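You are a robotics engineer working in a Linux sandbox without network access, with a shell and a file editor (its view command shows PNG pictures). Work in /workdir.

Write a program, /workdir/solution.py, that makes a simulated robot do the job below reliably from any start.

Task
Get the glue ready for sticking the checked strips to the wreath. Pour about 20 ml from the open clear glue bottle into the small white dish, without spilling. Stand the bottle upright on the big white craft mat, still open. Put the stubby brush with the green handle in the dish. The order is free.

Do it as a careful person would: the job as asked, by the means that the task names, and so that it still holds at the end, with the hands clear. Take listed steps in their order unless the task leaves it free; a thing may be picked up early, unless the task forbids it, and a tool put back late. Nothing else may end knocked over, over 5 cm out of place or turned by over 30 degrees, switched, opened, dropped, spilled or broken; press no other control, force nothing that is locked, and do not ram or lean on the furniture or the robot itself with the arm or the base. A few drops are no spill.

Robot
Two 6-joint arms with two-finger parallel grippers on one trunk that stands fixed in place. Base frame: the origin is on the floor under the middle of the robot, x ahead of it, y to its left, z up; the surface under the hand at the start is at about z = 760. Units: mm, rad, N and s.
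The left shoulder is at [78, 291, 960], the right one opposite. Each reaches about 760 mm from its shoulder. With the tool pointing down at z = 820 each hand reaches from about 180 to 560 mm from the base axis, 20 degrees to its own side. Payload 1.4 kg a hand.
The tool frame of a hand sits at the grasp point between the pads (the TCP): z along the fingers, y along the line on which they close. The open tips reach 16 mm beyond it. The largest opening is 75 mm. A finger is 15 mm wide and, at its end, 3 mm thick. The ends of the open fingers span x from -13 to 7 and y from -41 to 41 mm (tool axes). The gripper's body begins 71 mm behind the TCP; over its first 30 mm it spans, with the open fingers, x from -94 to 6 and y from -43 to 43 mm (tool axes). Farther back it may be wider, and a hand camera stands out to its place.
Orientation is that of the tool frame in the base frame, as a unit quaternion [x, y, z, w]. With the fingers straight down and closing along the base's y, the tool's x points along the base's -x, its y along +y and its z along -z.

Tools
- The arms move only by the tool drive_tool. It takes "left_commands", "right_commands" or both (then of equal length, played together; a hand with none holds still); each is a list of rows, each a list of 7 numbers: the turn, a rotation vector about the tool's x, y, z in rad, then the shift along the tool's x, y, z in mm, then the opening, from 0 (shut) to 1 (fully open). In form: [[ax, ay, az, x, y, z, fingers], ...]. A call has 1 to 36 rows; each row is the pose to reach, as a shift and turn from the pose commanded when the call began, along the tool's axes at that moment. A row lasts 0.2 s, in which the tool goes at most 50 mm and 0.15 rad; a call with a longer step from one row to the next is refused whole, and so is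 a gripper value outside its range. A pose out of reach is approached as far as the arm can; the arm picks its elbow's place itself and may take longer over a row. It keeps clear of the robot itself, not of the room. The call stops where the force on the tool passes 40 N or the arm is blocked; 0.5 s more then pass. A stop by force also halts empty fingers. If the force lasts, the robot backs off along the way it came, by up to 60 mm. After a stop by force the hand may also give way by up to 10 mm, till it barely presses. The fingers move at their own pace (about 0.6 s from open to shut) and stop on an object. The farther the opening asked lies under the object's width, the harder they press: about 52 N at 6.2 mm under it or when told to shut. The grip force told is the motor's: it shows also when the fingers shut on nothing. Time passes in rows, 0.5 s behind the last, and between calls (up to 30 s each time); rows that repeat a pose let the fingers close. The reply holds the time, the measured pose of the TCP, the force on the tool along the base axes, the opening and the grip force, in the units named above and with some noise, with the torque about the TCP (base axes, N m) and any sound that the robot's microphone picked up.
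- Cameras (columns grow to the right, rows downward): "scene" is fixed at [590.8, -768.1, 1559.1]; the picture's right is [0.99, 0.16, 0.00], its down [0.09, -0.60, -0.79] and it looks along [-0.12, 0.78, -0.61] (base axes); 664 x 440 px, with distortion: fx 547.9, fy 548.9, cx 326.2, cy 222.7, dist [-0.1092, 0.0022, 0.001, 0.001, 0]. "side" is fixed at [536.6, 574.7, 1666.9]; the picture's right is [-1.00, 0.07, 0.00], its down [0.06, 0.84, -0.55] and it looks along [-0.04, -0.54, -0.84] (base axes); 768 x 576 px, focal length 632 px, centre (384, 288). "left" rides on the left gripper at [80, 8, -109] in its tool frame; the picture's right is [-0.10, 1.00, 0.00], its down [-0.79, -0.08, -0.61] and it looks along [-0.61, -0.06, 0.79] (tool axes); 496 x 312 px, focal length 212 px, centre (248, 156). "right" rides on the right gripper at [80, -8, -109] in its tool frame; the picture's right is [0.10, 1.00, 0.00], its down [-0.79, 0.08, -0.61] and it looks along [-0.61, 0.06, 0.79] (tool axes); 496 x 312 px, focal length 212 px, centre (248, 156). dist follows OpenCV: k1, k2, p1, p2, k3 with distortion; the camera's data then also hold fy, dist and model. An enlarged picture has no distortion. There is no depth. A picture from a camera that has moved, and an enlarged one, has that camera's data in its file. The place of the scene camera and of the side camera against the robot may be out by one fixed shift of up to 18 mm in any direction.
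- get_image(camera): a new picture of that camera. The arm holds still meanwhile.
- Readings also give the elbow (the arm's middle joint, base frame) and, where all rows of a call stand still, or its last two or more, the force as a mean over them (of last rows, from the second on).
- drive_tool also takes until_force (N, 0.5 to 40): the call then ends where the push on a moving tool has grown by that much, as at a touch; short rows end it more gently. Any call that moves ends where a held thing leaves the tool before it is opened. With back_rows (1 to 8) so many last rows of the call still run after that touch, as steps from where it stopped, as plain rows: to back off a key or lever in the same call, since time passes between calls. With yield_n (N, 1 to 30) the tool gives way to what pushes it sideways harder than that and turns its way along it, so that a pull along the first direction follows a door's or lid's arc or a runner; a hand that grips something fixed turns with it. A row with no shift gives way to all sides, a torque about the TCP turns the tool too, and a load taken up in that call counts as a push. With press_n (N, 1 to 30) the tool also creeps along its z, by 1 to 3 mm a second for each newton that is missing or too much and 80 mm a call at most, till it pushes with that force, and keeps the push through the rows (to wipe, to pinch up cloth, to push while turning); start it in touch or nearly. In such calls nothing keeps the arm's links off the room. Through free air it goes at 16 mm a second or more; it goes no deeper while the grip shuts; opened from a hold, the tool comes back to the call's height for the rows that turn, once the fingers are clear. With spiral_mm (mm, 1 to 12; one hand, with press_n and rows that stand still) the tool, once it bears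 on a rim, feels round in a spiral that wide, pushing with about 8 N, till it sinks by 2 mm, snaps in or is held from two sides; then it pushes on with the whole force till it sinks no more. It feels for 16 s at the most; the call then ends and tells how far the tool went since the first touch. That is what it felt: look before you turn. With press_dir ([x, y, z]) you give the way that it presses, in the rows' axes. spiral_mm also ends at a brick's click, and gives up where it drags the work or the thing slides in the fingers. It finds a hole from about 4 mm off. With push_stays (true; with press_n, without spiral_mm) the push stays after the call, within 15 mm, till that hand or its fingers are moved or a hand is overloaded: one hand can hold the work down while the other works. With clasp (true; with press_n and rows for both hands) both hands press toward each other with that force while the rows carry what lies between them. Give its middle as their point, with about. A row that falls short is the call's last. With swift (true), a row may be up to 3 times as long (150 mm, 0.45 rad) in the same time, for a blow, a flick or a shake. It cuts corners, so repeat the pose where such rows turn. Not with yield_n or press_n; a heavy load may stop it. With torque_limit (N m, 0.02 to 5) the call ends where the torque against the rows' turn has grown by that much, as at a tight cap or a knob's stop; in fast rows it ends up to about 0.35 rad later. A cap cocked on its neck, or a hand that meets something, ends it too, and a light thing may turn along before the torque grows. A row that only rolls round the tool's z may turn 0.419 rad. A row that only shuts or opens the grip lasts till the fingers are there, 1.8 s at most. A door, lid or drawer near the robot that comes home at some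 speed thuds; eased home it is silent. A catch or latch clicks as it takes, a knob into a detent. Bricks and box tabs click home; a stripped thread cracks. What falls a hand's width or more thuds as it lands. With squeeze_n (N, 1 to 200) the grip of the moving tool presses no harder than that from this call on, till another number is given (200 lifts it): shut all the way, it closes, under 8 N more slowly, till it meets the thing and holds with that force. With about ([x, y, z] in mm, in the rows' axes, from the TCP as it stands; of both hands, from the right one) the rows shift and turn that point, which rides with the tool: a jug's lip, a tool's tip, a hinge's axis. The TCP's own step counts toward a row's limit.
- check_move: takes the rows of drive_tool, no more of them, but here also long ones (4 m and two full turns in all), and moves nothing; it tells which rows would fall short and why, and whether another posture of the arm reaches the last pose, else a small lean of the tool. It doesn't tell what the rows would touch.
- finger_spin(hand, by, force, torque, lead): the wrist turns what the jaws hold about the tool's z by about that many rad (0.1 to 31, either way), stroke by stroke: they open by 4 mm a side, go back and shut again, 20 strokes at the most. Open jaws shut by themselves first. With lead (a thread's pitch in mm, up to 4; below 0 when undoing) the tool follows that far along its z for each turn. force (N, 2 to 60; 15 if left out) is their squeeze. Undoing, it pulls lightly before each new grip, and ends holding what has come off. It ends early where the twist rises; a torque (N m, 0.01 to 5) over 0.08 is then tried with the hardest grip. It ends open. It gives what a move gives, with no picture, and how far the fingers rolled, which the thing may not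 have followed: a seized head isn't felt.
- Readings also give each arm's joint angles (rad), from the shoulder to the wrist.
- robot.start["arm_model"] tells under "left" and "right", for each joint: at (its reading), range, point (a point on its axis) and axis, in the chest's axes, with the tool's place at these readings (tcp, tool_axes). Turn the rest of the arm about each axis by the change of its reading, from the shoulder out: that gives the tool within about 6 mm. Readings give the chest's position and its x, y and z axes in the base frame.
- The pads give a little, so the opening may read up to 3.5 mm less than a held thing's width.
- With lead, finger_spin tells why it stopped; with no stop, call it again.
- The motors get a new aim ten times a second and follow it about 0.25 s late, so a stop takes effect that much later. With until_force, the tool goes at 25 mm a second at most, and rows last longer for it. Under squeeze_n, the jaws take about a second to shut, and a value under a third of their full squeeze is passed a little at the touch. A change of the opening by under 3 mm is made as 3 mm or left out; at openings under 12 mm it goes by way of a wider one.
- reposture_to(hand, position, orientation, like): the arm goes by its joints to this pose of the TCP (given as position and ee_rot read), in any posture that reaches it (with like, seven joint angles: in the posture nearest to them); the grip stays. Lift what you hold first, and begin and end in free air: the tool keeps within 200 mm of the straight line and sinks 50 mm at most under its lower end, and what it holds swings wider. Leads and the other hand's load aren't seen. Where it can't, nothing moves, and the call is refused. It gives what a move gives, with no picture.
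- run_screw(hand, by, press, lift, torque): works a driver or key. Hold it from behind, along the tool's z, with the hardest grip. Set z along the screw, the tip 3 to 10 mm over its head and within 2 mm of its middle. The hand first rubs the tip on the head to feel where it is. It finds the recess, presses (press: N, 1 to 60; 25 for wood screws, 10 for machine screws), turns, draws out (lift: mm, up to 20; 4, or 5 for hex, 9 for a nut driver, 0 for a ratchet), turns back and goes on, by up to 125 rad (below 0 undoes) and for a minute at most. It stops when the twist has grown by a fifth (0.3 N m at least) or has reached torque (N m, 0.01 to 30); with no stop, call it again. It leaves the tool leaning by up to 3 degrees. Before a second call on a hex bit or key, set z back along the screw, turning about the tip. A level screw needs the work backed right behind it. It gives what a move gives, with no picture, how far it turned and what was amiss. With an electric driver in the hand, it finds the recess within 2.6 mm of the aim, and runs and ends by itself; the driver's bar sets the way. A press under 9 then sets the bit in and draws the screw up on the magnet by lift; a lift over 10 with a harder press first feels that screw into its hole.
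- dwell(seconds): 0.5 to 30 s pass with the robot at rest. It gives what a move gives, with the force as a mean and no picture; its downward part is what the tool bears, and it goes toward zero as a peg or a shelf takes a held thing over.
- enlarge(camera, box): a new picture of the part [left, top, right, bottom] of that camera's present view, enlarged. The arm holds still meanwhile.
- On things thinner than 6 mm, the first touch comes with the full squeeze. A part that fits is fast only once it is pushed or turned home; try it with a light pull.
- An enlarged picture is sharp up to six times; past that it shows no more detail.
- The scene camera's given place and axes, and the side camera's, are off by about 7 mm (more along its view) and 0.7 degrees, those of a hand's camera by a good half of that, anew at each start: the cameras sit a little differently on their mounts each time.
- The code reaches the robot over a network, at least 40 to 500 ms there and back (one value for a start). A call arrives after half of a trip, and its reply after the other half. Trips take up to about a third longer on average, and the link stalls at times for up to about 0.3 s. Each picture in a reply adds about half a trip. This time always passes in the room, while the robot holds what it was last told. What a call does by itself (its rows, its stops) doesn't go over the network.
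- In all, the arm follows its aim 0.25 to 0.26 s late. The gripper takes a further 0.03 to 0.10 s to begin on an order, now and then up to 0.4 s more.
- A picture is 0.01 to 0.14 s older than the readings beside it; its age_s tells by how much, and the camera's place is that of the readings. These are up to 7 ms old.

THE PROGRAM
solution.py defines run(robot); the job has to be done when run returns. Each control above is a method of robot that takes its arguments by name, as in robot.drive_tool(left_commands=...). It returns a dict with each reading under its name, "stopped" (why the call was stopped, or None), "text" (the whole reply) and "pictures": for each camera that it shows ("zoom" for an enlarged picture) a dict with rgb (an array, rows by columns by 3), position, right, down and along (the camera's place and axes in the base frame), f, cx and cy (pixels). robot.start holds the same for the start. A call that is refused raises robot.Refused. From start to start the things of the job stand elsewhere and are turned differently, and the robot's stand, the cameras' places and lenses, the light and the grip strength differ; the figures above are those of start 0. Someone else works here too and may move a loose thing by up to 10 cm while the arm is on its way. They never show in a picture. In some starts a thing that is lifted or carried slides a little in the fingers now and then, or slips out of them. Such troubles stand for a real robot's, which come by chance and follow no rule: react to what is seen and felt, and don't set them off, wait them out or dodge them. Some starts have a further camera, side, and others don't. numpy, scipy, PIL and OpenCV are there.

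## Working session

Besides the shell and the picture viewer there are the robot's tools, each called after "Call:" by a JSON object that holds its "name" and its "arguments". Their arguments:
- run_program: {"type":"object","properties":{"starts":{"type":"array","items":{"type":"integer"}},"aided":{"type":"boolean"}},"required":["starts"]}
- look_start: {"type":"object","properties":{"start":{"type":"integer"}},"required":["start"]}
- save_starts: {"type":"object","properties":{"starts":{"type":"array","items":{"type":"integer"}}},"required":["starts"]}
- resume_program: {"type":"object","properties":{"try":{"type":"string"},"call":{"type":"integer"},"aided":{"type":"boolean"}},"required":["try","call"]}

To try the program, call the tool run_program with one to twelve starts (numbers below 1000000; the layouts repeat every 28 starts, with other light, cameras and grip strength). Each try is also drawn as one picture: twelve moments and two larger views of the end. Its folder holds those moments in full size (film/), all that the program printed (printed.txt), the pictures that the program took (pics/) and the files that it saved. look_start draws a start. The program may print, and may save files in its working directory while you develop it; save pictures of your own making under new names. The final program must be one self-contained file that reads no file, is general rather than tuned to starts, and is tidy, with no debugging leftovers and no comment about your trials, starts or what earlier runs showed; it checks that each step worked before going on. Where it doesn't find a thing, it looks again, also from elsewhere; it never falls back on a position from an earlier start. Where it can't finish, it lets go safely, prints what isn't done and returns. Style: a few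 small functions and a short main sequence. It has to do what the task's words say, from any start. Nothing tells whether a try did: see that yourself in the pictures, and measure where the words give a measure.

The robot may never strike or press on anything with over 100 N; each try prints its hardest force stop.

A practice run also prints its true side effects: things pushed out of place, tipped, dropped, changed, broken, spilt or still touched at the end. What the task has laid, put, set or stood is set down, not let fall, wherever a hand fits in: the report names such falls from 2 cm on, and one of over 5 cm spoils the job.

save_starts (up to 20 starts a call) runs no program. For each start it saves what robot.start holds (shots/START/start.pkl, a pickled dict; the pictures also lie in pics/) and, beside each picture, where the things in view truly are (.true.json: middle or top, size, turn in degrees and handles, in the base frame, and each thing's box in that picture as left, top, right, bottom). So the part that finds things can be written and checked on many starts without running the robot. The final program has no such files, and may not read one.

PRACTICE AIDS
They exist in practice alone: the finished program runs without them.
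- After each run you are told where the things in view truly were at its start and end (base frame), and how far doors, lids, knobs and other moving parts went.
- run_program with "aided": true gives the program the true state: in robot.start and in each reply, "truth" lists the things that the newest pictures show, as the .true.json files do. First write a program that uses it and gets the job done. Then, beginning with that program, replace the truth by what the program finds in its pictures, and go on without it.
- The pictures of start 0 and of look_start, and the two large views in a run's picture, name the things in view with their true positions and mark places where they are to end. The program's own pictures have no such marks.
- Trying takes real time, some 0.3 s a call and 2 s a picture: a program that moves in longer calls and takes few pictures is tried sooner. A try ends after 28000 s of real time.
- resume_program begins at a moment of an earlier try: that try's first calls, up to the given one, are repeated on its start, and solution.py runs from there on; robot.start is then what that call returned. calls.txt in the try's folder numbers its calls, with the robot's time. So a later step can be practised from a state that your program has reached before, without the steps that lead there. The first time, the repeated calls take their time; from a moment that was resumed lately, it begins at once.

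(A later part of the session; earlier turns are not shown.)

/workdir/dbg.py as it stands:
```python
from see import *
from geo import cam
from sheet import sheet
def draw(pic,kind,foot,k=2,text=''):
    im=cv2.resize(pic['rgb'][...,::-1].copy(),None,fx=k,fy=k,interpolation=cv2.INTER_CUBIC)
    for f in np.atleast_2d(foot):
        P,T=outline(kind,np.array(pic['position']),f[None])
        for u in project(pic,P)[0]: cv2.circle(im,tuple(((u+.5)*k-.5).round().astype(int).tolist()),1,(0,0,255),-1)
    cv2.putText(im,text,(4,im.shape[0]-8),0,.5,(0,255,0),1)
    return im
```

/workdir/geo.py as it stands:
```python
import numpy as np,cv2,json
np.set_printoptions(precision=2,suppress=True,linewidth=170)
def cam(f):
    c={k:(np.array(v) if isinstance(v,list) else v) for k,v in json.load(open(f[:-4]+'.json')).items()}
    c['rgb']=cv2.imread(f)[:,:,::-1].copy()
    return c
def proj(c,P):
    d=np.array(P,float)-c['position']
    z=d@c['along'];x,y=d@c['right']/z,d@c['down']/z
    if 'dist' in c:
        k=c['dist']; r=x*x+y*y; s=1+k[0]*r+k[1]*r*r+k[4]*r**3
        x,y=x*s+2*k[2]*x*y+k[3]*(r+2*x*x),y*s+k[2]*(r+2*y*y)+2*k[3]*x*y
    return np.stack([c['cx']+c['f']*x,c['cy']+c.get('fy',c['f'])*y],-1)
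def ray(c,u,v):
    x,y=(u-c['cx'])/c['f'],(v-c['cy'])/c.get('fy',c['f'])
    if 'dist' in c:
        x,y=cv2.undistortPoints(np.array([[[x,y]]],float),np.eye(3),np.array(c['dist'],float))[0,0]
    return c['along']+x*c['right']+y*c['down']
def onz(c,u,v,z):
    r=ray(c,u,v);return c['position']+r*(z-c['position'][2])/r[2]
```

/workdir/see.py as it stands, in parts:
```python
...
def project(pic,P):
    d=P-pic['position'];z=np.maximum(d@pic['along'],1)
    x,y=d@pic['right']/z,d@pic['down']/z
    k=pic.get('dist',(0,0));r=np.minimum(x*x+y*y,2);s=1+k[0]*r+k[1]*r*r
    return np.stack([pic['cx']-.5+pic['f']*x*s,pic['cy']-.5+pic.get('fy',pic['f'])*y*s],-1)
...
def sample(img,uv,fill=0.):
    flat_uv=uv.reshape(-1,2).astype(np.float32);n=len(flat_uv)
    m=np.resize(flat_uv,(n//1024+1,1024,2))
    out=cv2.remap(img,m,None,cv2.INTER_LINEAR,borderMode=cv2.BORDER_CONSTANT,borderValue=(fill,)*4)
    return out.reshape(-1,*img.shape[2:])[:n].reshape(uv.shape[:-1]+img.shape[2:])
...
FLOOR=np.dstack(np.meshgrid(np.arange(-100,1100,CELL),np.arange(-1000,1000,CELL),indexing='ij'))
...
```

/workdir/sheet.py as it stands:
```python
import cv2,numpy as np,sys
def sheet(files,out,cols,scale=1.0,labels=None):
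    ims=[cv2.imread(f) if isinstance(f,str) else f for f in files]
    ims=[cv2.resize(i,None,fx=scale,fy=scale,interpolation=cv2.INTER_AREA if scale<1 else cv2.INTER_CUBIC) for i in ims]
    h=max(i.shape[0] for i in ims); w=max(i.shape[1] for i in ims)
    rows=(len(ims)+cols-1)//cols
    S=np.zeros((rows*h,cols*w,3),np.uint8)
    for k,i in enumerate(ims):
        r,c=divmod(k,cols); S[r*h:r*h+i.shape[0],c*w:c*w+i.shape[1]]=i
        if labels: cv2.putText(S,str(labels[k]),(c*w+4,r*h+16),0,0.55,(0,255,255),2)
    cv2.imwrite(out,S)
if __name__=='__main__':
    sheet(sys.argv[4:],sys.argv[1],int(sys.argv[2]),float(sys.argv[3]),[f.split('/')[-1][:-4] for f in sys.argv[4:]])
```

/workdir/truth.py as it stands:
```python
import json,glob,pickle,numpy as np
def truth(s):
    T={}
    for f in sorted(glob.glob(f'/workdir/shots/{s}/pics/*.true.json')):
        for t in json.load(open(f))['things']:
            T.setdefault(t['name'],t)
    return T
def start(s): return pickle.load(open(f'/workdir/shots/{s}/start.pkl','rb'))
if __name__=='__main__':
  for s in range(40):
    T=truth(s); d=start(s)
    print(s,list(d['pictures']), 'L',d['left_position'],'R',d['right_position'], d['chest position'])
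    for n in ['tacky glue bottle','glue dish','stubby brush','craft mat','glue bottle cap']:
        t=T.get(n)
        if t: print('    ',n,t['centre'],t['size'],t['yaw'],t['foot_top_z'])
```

```bash
cd /workdir && cat t5.py t7.py t9.py t2.py; cat shots/20/pics/000_scene.true.json | head -120; ls runs runs/008_start20 runs/008_start20/pics | head -150
```

```text
from dbg import *
import glob,time
def pic(i,run='008_start20'): return cam(glob.glob(f'runs/{run}/pics/{i:03d}*.png')[0])
def unwrap(c,foot):
    s=np.arange(-23,24.5,.25)[:,None];r=23+np.where(s<0,s,.52*s);z=4.5+np.maximum(s,0)
    v=c['position']-foot;a=np.arctan2(v[1],v[0])+np.radians(np.arange(0,360,2))
    uv=project(c,foot+r[...,None]*flat(a)+z[...,None]*UP)
    return [sample(x,uv,np.nan) for x in shades(c)]
if __name__=='__main__':
  ims=[];lab=[]
  for i in(27,29,49,59,63,71,84,89,93,97,107,108):
    c=pic(i);p,s=locate(c,DISH,np.array([378,-46,760.]),40,20 if i<100 else 0);L,G,Y=unwrap(c,p)
    f=lambda a,k:cv2.resize(cv2.cvtColor(np.nan_to_num(np.clip(128+(a-np.nanmedian(a[140:]))*k,0,255)).astype(np.uint8)[::-1],cv2.COLOR_GRAY2BGR),None,fx=1.7,fy=1.5)
    ims+=[np.hstack([f(L,250),f(G,1500),f(Y,900)])];lab+=[i]
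  sheet(ims,'v/a.png',2,1,lab)
from dbg import *
from truth import truth
import sys,time
for camn in sys.argv[1:]:
 for s in range(0,40,1):
    c=cam(f'shots/{s}/pics/000_{camn}.png');T=truth(s);out=f'{camn} {s:2d}';t=time.time()
    b,sc=find_brush(c);U=T['stubby brush']
    if b: 
        e=b[0]+17.8*flat(b[1])[:2]-U['centre'][:2];out+=f" brush {sc:.2f} {np.linalg.norm(e):4.0f} {(np.degrees(b[1])-U['yaw']+90)%180-90:4.0f} len {b[2]:.0f}"
    else: out+=' no brush'
    P,r=find_specks(c);cp=T.get('glue bottle cap')
    if cp and len(P):
        d=np.linalg.norm(P-cp['centre'][:2],axis=1);out+=f' | cap {d.min():3.0f} {r[d.argmin()]:.3f} n={(np.linalg.norm(P-[400,0],axis=1)<500).sum()}'
    m,a,sc,_=find_mat(c);M=T['craft mat'];out+=f" | mat {sc:.2f} {(m-M['centre'][:2]).round()} {a} {M['yaw']}"
    print(out,round(time.time()-t,2))
from dbg import *
ims=[]
for camn,s in (('scene',4),('side',4),('scene',18),('side',21),('scene',3),('side',14),('scene',20),('scene',31)):
    c=cam(f'shots/{s}/pics/000_{camn}.png')
    uv=project(c,np.dstack([FLOOR,np.full(FLOOR.shape[:2],765)]));im=sample(c['rgb'][...,::-1].copy(),uv)
    P,r=find_specks(c);px=lambda p:tuple(((p-FLOOR[0,0])/2)[::-1].astype(int).tolist())
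    for p,k in zip(P,r):cv2.circle(im,px(p),12,(0,0,255) if k>.025 else (255,0,0),1)
    m,a,sc,w=find_mat(c);u,v=flat(np.radians(-a))[:2],flat(np.radians(90-a))[:2]
    cv2.polylines(im,[np.array([px(m+i*214.5*u+j*319*v) for i,j in((1,1),(1,-1),(-1,-1),(-1,1))])],True,(0,255,0))
    ims.append(im[:500,50:950])
sheet(ims,'v/a.png',2)
from dbg import *
import glob,time
def pic(i): return cam(glob.glob(f'runs/008_start20/pics/{i:03d}*.png')[0])
ims=[]
for i in(10,12,13,104):
    c=pic(i);t=time.time();p,s=locate(c,BOTTLE,np.array([386,-240,760.]),30,20);print(i,p,s,time.time()-t);ims.append(draw(c,BOTTLE,p,1.25,f'{i} {s:.2f}'))
for i in(16,20,21):
    c=pic(i);t=time.time();p,s=locate(c,NECK,np.array([386,-240,760.]),20,20);print(i,p,s,time.time()-t);ims.append(draw(c,NECK,p,1.25,f'{i} {s:.2f}'))
c0=pic(20)
for i in(24,27,29,34,45,86,93,96):
    c=pic(i);c.update({k:c0[k] for k in('position','right','down','along')});p,s=locate(c,NECK,np.array([386,-240,760.]),20,20);print(i,p,s);ims.append(draw(c,NECK,p,1.25,f'{i} {s:.2f}'))
sheet(ims,'v/a.png',3)
{"time_s": 0.0, "things": [{"name": "tacky glue bottle", "centre": [386.0, -240.0, 818.0], "size": [45.0, 45.0, 116.0], "yaw": 61.0, "tilt": 0, "foot_top_z": [760.0, 876.0], "box": [339, 116, 360, 162]}, {"name": "glue dish", "centre": [378.0, -46.0, 775.0], "size": [76.0, 74.0, 29.0], "yaw": -22.0, "tilt": 0, "foot_top_z": [760.0, 789.0], "box": [334, 194, 369, 223]}, {"name": "craft mat", "centre": [733.0, 52.0, 761.0], "size": [638.0, 429.0, 2.0], "yaw": -90.0, "tilt": 0, "foot_top_z": [760.0, 762.0], "box": [40, 148, 296, 389]}, {"name": "stubby brush", "centre": [384.0, -164.0, 767.0], "size": [69.0, 29.0, 14.0], "yaw": -6.0, "tilt": 0, "foot_top_z": [760.0, 774.0], "box": [333, 169, 364, 183]}, {"name": "glue bottle cap",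 "centre": [300.0, -280.0, 779.0], "size": [26.0, 26.0, 38.0], "yaw": -90.0, "tilt": 0, "foot_top_z": [760.0, 798.0]}, {"name": "spring clamp", "centre": [443.0, 205.0, 765.0], "size": [59.0, 13.0, 11.0], "yaw": -75.0, "tilt": 0, "foot_top_z": [760.0, 771.0], "box": [310, 294, 323, 321]}, {"name": "glue stick", "centre": [523.0, -348.0, 774.0], "moves": "slides", "axis": [0.99, 0.1, 0.0], "now": 0.0, "shut_open": [0.0, 60.0], "box": [285, 122, 309, 126]}, {"name": "fifth clamp jaw", "centre": [455.0, 212.0, 765.0], "moves": "turns", "axis": [0.0, 0.0, 1.0], "pivot": [450.0, 205.0, 765.0], "now": -0.0, "shut_open": [0.0, 34.0], "box": [309, 294, 313, 324]}, {"name": "spring clamp", "centre": [463.0, 270.0, 765.0], "size": [59.0, 13.0, 11.0], "yaw": -24.0, "tilt": 0, "foot_top_z": [760.0, 771.0], "box": [288, 332, 320, 343]}, {"name": "fourth clamp jaw", "centre": [465.0, 283.0, 765.0], "moves": "turns", "axis": [0.0, 0.0, 1.0], "pivot": [467.0, 275.0, 765.0], "now": -0.0, "shut_open": [0.0, 34.0], "box": [288, 333, 314, 354]}, {"name": "glue gun", "centre": [636.0, -382.0, 774.0], "size": [167.0, 140.0, 28.0], "yaw": 6.0, "tilt": 1, "foot_top_z": [759.0, 788.0], "box": [224, 99, 287, 135]}, {"name": "spring clamp", "centre": [456.0, 323.0, 765.0], "size": [59.0, 13.0, 11.0], "yaw": 22.0, "tilt": 0, "foot_top_z": [760.0, 771.0], "box": [290, 355, 321, 373]}, {"name": "third clamp jaw", "centre": [448.0, 334.0, 765.0], "moves": "turns", "axis": [0.0, 0.0, 1.0], "pivot": [455.0, 330.0, 765.0], "now": -0.0, "shut_open": [0.0, 34.0], "box": [291, 366, 325, 375]}, {"name": "glue gun trigger", "centre": [616.0, -377.0, 774.0], "moves": "turns", "axis": [0.0, 0.01, -1.0], "pivot": [622.0, -354.0, 774.0], "now": -0.0, "shut_open": [0.0, 17.0], "box": [260, 110, 267, 118]}, {"name":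 "clear ruler", "centre": [673.0, -247.0, 763.0], "size": [51.0, 457.0, 1.0], "yaw": -85.0, "tilt": 0, "foot_top_z": [762.0, 763.0], "box": [143, 142, 326, 163]}, {"name": "spring clamp", "centre": [462.0, 379.0, 765.0], "size": [59.0, 13.0, 11.0], "yaw": -12.0, "tilt": 0, "foot_top_z": [760.0, 771.0], "box": [283, 391, 318, 398]}]}runs:
003_start0
004_start2
005_start0
006_start0
007_start20
008_start20
009_start9

runs/008_start20:
calls.txt
film
film.png
pics
printed.txt
solution.py

runs/008_start20/pics:
000_left.json
000_left.png
000_right.json
000_right.png
000_scene.json
000_scene.png
000_side.json
000_side.png
003_zoom.json
003_zoom.png
004_zoom.json
004_zoom.png
005_zoom.json
005_zoom.png
006_zoom.json
006_zoom.png
010_right.json
010_right.png
012_right.json
012_right.png
013_zoom.json
013_zoom.png
016_right.json
016_right.png
017_zoom.json
017_zoom.png
018_zoom.json
018_zoom.png
020_right.json
020_right.png
021_zoom.json
021_zoom.png
024_right.json
024_right.png
027_right.json
027_right.png
029_right.json
029_right.png
030_zoom.json
030_zoom.png
031_zoom.json
031_zoom.png
034_zoom.json
034_zoom.png
036_zoom.json
036_zoom.png
038_zoom.json
038_zoom.png
041_zoom.json
041_zoom.png
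043_zoom.json
043_zoom.png
045_zoom.json
045_zoom.png
046_zoom.json
046_zoom.png
049_zoom.json
049_zoom.png
050_zoom.json
050_zoom.png
052_zoom.json
052_zoom.png
053_zoom.json
053_zoom.png
055_zoom.json
055_zoom.png
056_zoom.json
056_zoom.png
059_zoom.json
059_zoom.png
061_zoom.json
061_zoom.png
063_zoom.json
063_zoom.png
065_zoom.json
065_zoom.png
068_zoom.json
068_zoom.png
069_zoom.json
069_zoom.png
071_zoom.json
071_zoom.png
072_zoom.json
072_zoom.png
074_zoom.json
074_zoom.png
075_zoom.json
075_zoom.png
078_zoom.json
078_zoom.png
079_zoom.json
079_zoom.png
081_zoom.json
081_zoom.png
082_zoom.json
082_zoom.png
084_zoom.json
084_zoom.png
085_zoom.json
085_zoom.png
086_right.json
086_right.png
089_zoom.json
089_zoom.png
090_zoom.json
090_zoom.png
093_zoom.json
093_zoom.png
094_zoom.json
094_zoom.png
096_right.json
096_right.png
097_zoom.json
097_zoom.png
104_right.json
104_right.png
105_zoom.json
105_zoom.png
106_zoom.json
106_zoom.png
107_zoom.json
107_zoom.png
108_zoom.json
108_zoom.png
```

```bash
cd /workdir && cat runs/008_start20/printed.txt | cut -c1-220 | head -70; cat survey2.py; cat exp3.py; cat runs/009_start9/printed.txt | cut -c1-250 | head -60
```

```text
EXTRA ['right hand out of reach, approached as far as the arm can: row 3 (row 3: joint 4 at its end (1 is at the shoulder); short by 8.0 mm and 0.0 rad)']
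STOP None
[ 395.4 -287.4  875.7] [ 394.13 -286.13  874.02]
[ 389.1 -242.1  822.9] [ 386. -240.  822.]
44.5 [([394.0, -238.0, 818.0], 0)]
[ 385.8 -241.1  881.6] [ 386. -240.  892.] [([393.0, -238.0, 877.0], 1)]
90.0 -0.5639140280658652
100.0 -0.41484790192062526
110.0 -0.23223011046808972
119.99999999999999 -0.006644751737054477
130.0 0.2647705227516193
140.0 0.5675291385018324
150.0 0.604154761677165
160.0 0.5801840336589491
170.0 0.5391393442731544
180.0 0.5021740051496686
190.0 0.47098708435534564
200.0 0.4473806336227699
210.00000000000003 0.4330288969549585
220.0 0.42911727359412666
230.0 0.4359944398531532
239.99999999999997 0.4530549926058207
250.00000000000003 0.47893881706531793
260.0 0.5119042965087222
270.0 0.5501614820637241
70 41.4 68.88 [-1.77 -0.15 -7.83] [3.9, 3.6, -1.2] [([423.0, -95.0, 801.0], 68)]
76 43.4 74.94 [-0.84 -0.19 -3.74] [2.9, 2.8, -1.2] [([426.0, -98.0, 802.0], 74)]
79 45.0 78.32 [ 0.3 -1.3 -2.9] [4.4, 4.4, -0.6] [([429.0, -100.0, 801.0], 78)]
82 46.6 80.67 [-0.36  0.   -2.18] [3.7, 4.5, -0.4] [([430.0, -101.0, 802.0], 81)]
84 48.2 82.96 [ 0.26 -0.65 -2.56] [0.1, 0.7, 0.5] [([430.0, -100.0, 803.0], 83)]
86 49.8 84.67 [-0.16 -0.25 -2.53] [0.4, -0.3, 0.2] [([430.0, -101.0, 804.0], 84)]
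86 51.6 84.67 [-0.26 -0.25 -2.53] [-0.1, 0.5, 0.1] [([430.0, -101.0, 804.0], 84)]
86 53.5 84.67 [-0.36 -0.25 -2.63] [0.3, -0.3, -0.4] [([430.0, -101.0, 804.0], 84)]
86 55.4 84.67 [-0.46 -0.15 -2.73] [1.0, -0.4, 0.5] [([430.0, -101.0, 804.0], 84)]
88 57.4 87.11 [ 0.06 -0.28 -3.22] [2.7, 2.8, -0.5] [([431.0, -101.0, 804.0], 87)]
88 58.9 87.11 [ 0.06 -0.38 -3.32] [2.5, 2.6, 0.5] [([431.0, -101.0, 804.0], 87)]
88 60.2 87.11 [ 0.06 -0.38 -3.32] [2.6, 1.8, 1.1] [([431.0, -101.0, 804.0], 87)]
88 61.6 87.11 [-0.04 -0.38 -3.32] [1.1, 2.2, 0.0] [([431.0, -101.0, 804.0], 87)]
90 63.3 88.79 [-0.66  0.24 -2.1 ] [0.2, -1.0, -0.3] [([431.0, -102.0, 806.0], 88)]
90 65.1 88.79 [-0.76  0.24 -2.1 ] [0.7, -0.6, -0.5] [([431.0, -102.0, 806.0], 88)]
90 66.9 88.79 [-0.86  0.24 -2.2 ] [-0.5, 0.4, 0.9] [([430.0, -102.0, 806.0], 88)]
90 68.7 88.83 [-0.86  0.24 -2.3 ] [1.2, -0.4, -0.2] [([430.0, -102.0, 806.0], 88)]
90 70.5 88.81 [-0.96  0.24 -2.4 ] [0.6, 0.2, 1.2] [([430.0, -102.0, 806.0], 88)]
90 72.3 88.81 [-1.06  0.24 -2.4 ] [0.1, -1.0, 0.7] [([430.0, -102.0, 806.0], 88)]
from survey import *
import sys
H=np.radians(np.arange(0,360,5))
def run(s,hand,pp,h,roll,alphas):
    T=truth(s);B=np.array(T['tacky glue bottle']['centre']);D=np.array(T['glue dish']['centre']);U=np.array(T['stubby brush']['centre']);M=T['craft mat']
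    a=np.radians(M['yaw']+90);m=np.array(M['centre']);ex,ey=flat(a),flat(a+np.pi/2)
    cap=m+ex*(350-783)+ey*(-332)
    th=[(*cap[:2],13,38),(*U[:2],35,14),(*D[:2],38,29)]
    spots=[m-170*ex+y*ey for y in(-220,-180,-90,0,90,180,260)]
    p=np.radians(pp)
    R=tool_axes(H,p,roll);G=np.r_[B[:2],TABLE+h]+0*flat(H)
    ok=np.ones(len(H),bool)
    for back in(0,50):
        q,mg=ik(hand,G-back*R[...,2],R);ok&=(mg>.08)&(clear(hand,q,hand_balls(37.5),th)>12)
    q,mg=ik(hand,G+[0,0,60],R);ok&=mg>.05
    b=R[0].T@UP
    held=np.r_[hand_balls(22.5),[[*(b*(k-h)),23] for k in(18,45,80)],[[*(b*(106-h)),12]]]
    best=(0,0,0)
    for lip in (50,60,70,80,90):
      n2=0
      for al in alphas:
        ok2=np.ones(len(H),bool)
        for t,lz in((55,lip+40),(75,lip+10),(95,lip)):
            R2=rot(np.radians(t)*flat(H+np.radians(al)+np.pi/2))@R;Q=R2@b
            P=np.r_[D[:2],TABLE+lz+10]-Q*(116-h)
            q,mg=ik(hand,P,R2);ok2&=(mg>.08)&(clear(hand,q,held,th)>8)
        n2+=ok2.sum()
      if n2>2: break
    n=0
    for S in spots:
        G=np.r_[S[:2],TABLE+h]+0*flat(H);o=np.ones(len(H),bool)
        for off in(0*G,-50*R[...,2],0*G+[0,0,50]):
            q,mg=ik(hand,G+off,R);o&=(mg>.08)&(clear(hand,q,hand_balls(37.5),[])>12)
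        n+=o.sum()
    return f'{pp}:{ok.sum():2d}/{n2:3d}@{lip}/{n:3d}'+('*' if ok.any() and n2 and n else ' ')
for s in range(28):
    for hand in BASE:
        print(f'{s:2d}',hand[0],'B',*[run(s,hand,p,h,np.pi,(-30,0,30)) for p,h in((42,66),(50,62),(60,60))],'A',*[run(s,hand,p,h,0,(-40,-20,0,20,40)) for p,h in((24,68),(32,58),(40,50))])
def run(robot):
    np.set_printoptions(precision=2,suppress=True)
    A=Arm(robot,'right');L=Arm(robot,'left');L.jmove(np.array([230,500,1020.]),tool_axes(np.radians(50),np.radians(85)))
    P0=np.array([400,-150,960.]);A.jmove(P0,tool_axes(.4,np.pi/2))
    def probe(name,start,R,way,n=16,step=8):
        a=ik('right',A.P,A.R)[0];b,m=ik('right',start,R)
        t=np.arange(1,11)[:,None]/10;Ps,Rs=fk('right',a+t*(b-a))[:2]
        Ps=list(Ps)+[start+np.array(way)*step*k for k in range(1,n+1)];Rs=list(Rs)+[R]*n
        rows=[[*Rot.from_matrix(A.R.T@Q).as_rotvec(),*(A.R.T@(P-A.P)),.6] for P,Q in zip(Ps,Rs)]
        r=robot.check_move(right_commands=np.array(rows).tolist())
        print(name,start,way,'margins',m.round(2),ik('right',Ps[-1],R)[1].round(2),r['text'][:700].replace('\n',' | '))
    d=np.radians
    probe('down h90',np.array([330,-100,800.]),tool_axes(d(90),d(90)),[-1,0,0])
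    probe('down h-90 rev',np.array([330,-100,800.]),tool_axes(d(90),d(90),np.pi),[-1,0,0])
    probe('down h0',np.array([380,-100,800.]),tool_axes(d(30),d(90)),[-1,0,0])
    probe('lean',np.array([290,-100,790.]),tool_axes(d(30),d(120)),[-1,0,0])
    probe('top',np.array([150,-50,990.]),tool_axes(d(60),d(90)),[0,0,-1])
    probe('end',np.array([100,-580,830.]),tool_axes(d(-90),d(110)),[0,1,0],20)
    probe('pour',np.array([330,-50,830.]),tool_axes(d(90),d(135),np.pi),[-1,0,0])
    probe('fingers',np.array([290,-100,863.]),tool_axes(d(0),d(150)),[-1,0,0])
    for c in('scene','side'):robot.get_image(camera=c)
down h90 [ 330. -100.  800.] [-1, 0, 0] margins 0.82 0.79 right hand would fall short: row 24, 25, 26 (row 24: the arm would meet the robot's body; short by 11.0 mm and 0.0 rad; no clear posture reaches the last pose from here)
down h-90 rev [ 330. -100.  800.] [-1, 0, 0] margins -0.04 -0.34 right hand would fall short: row 11, 12, 13, 14, 15, 16, 17, 18, 19, 20, 21, 22, 23, 24, 25, 26 (row 11: joint 6 at its end (1 is at the shoulder); short by 9.0 mm and 0.035 rad; no cle
down h0 [ 380. -100.  800.] [-1, 0, 0] margins 0.68 0.9 every row is in reach
lean [ 290. -100.  790.] [-1, 0, 0] margins 0.21 0.52 right hand would fall short: row 23, 24, 25, 26 (row 23: the arm would meet the robot's body; short by 4.0 mm and 0.0 rad; no clear posture reaches the last pose from here)
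top [150. -50. 990.] [0, 0, -1] margins 0.17 0.67 right hand would fall short: row 25, 26 (row 25: the arm would meet the robot's body; short by 5.0 mm and 0.0 rad; no clear posture reaches the last pose from here; it does with the tool turned by [0.
end [ 100. -580.  830.] [0, 1, 0] margins 0.37 0.64 right hand would fall short: row 27, 28, 29, 30 (row 27: the arm would meet the robot's body; short by 3.0 mm and 0.0 rad; no clear posture reaches the last pose from here)
pour [330. -50. 830.] [-1, 0, 0] margins -0.57 -0.79 right hand would fall short: row 6, 7, 8, 9, 10, 11, 12, 13, 14, 15, 16, 17, 18, 19, 20, 21, 22, 23, 24, 25, 26 (row 6: joint 4 at its end (1 is at the shoulder); short by 13.0 mm and 0.157 rad; no
fingers [ 290. -100.  863.] [-1, 0, 0] margins -0.41 0.06 right hand would fall short: row 3, 4, 5, 6, 7, 8, 9, 10, 11, 12, 13, 14, 15, 16, 17, 18, 19, 20, 21, 22, 23, 25, 26 (row 3: joint 4 at its end (1 is at the shoulder); short by 8.0 mm and 0.05
```

View /workdir/runs/008_start20/film.png

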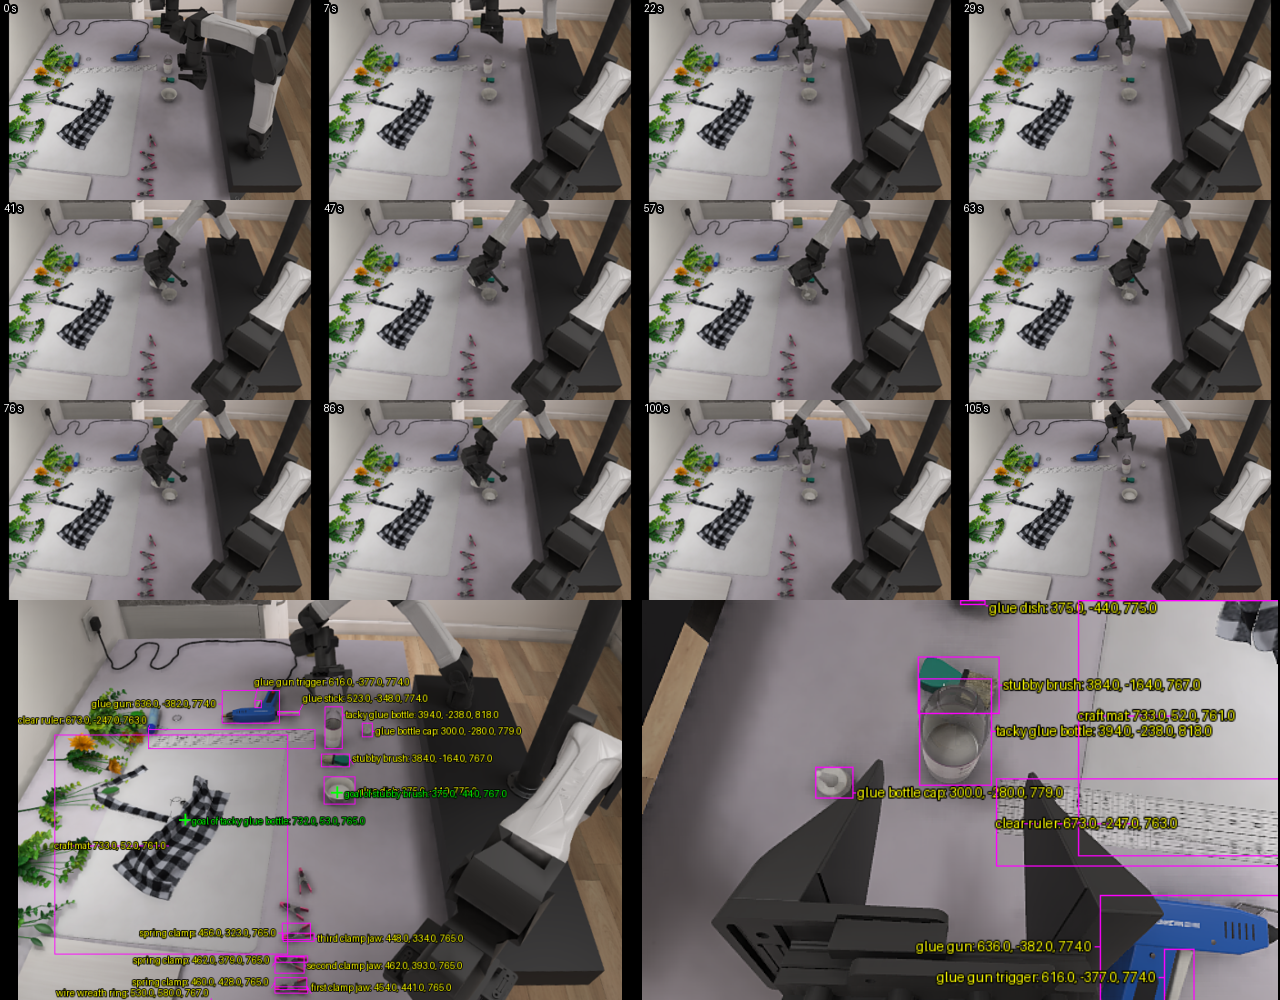

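```bash
cd /workdir && cat > ov.py <<'E'
from dbg import *
from truth import truth
ims=[]
for s in range(28):
    c=cam(f'shots/{s}/pics/000_scene.png');T=truth(s)
    F=FLOOR[25:500,200:800]
    im=sample(c['rgb'][...,::-1].copy(),project(c,np.dstack([F,np.full(F.shape[:2],762)])))
    px=lambda p:tuple(((np.array(p[:2])-F[0,0])/2)[::-1].astype(int).tolist())
    for n,r,col in(('tacky glue bottle',11,(0,0,255)),('glue dish',19,(255,0,0)),('stubby brush',17,(0,255,0)),('glue bottle cap',7,(0,255,255))):
        if n in T: cv2.circle(im,px(T[n]['centre']),r,col,2)
    cv2.rectangle(im,px([-70,-425]),px([170,425]),(255,0,255),2)
    ims.append(im)
sheet(ims,'v/a.png',6,.5,list(range(28)))
E
python3 ov.py; python3 sheet.py v/b.png 3 1.2 runs/008_start20/pics/{010,012,016,024,027,029,086,096,104}_right.png
```

```text
(no output)
```

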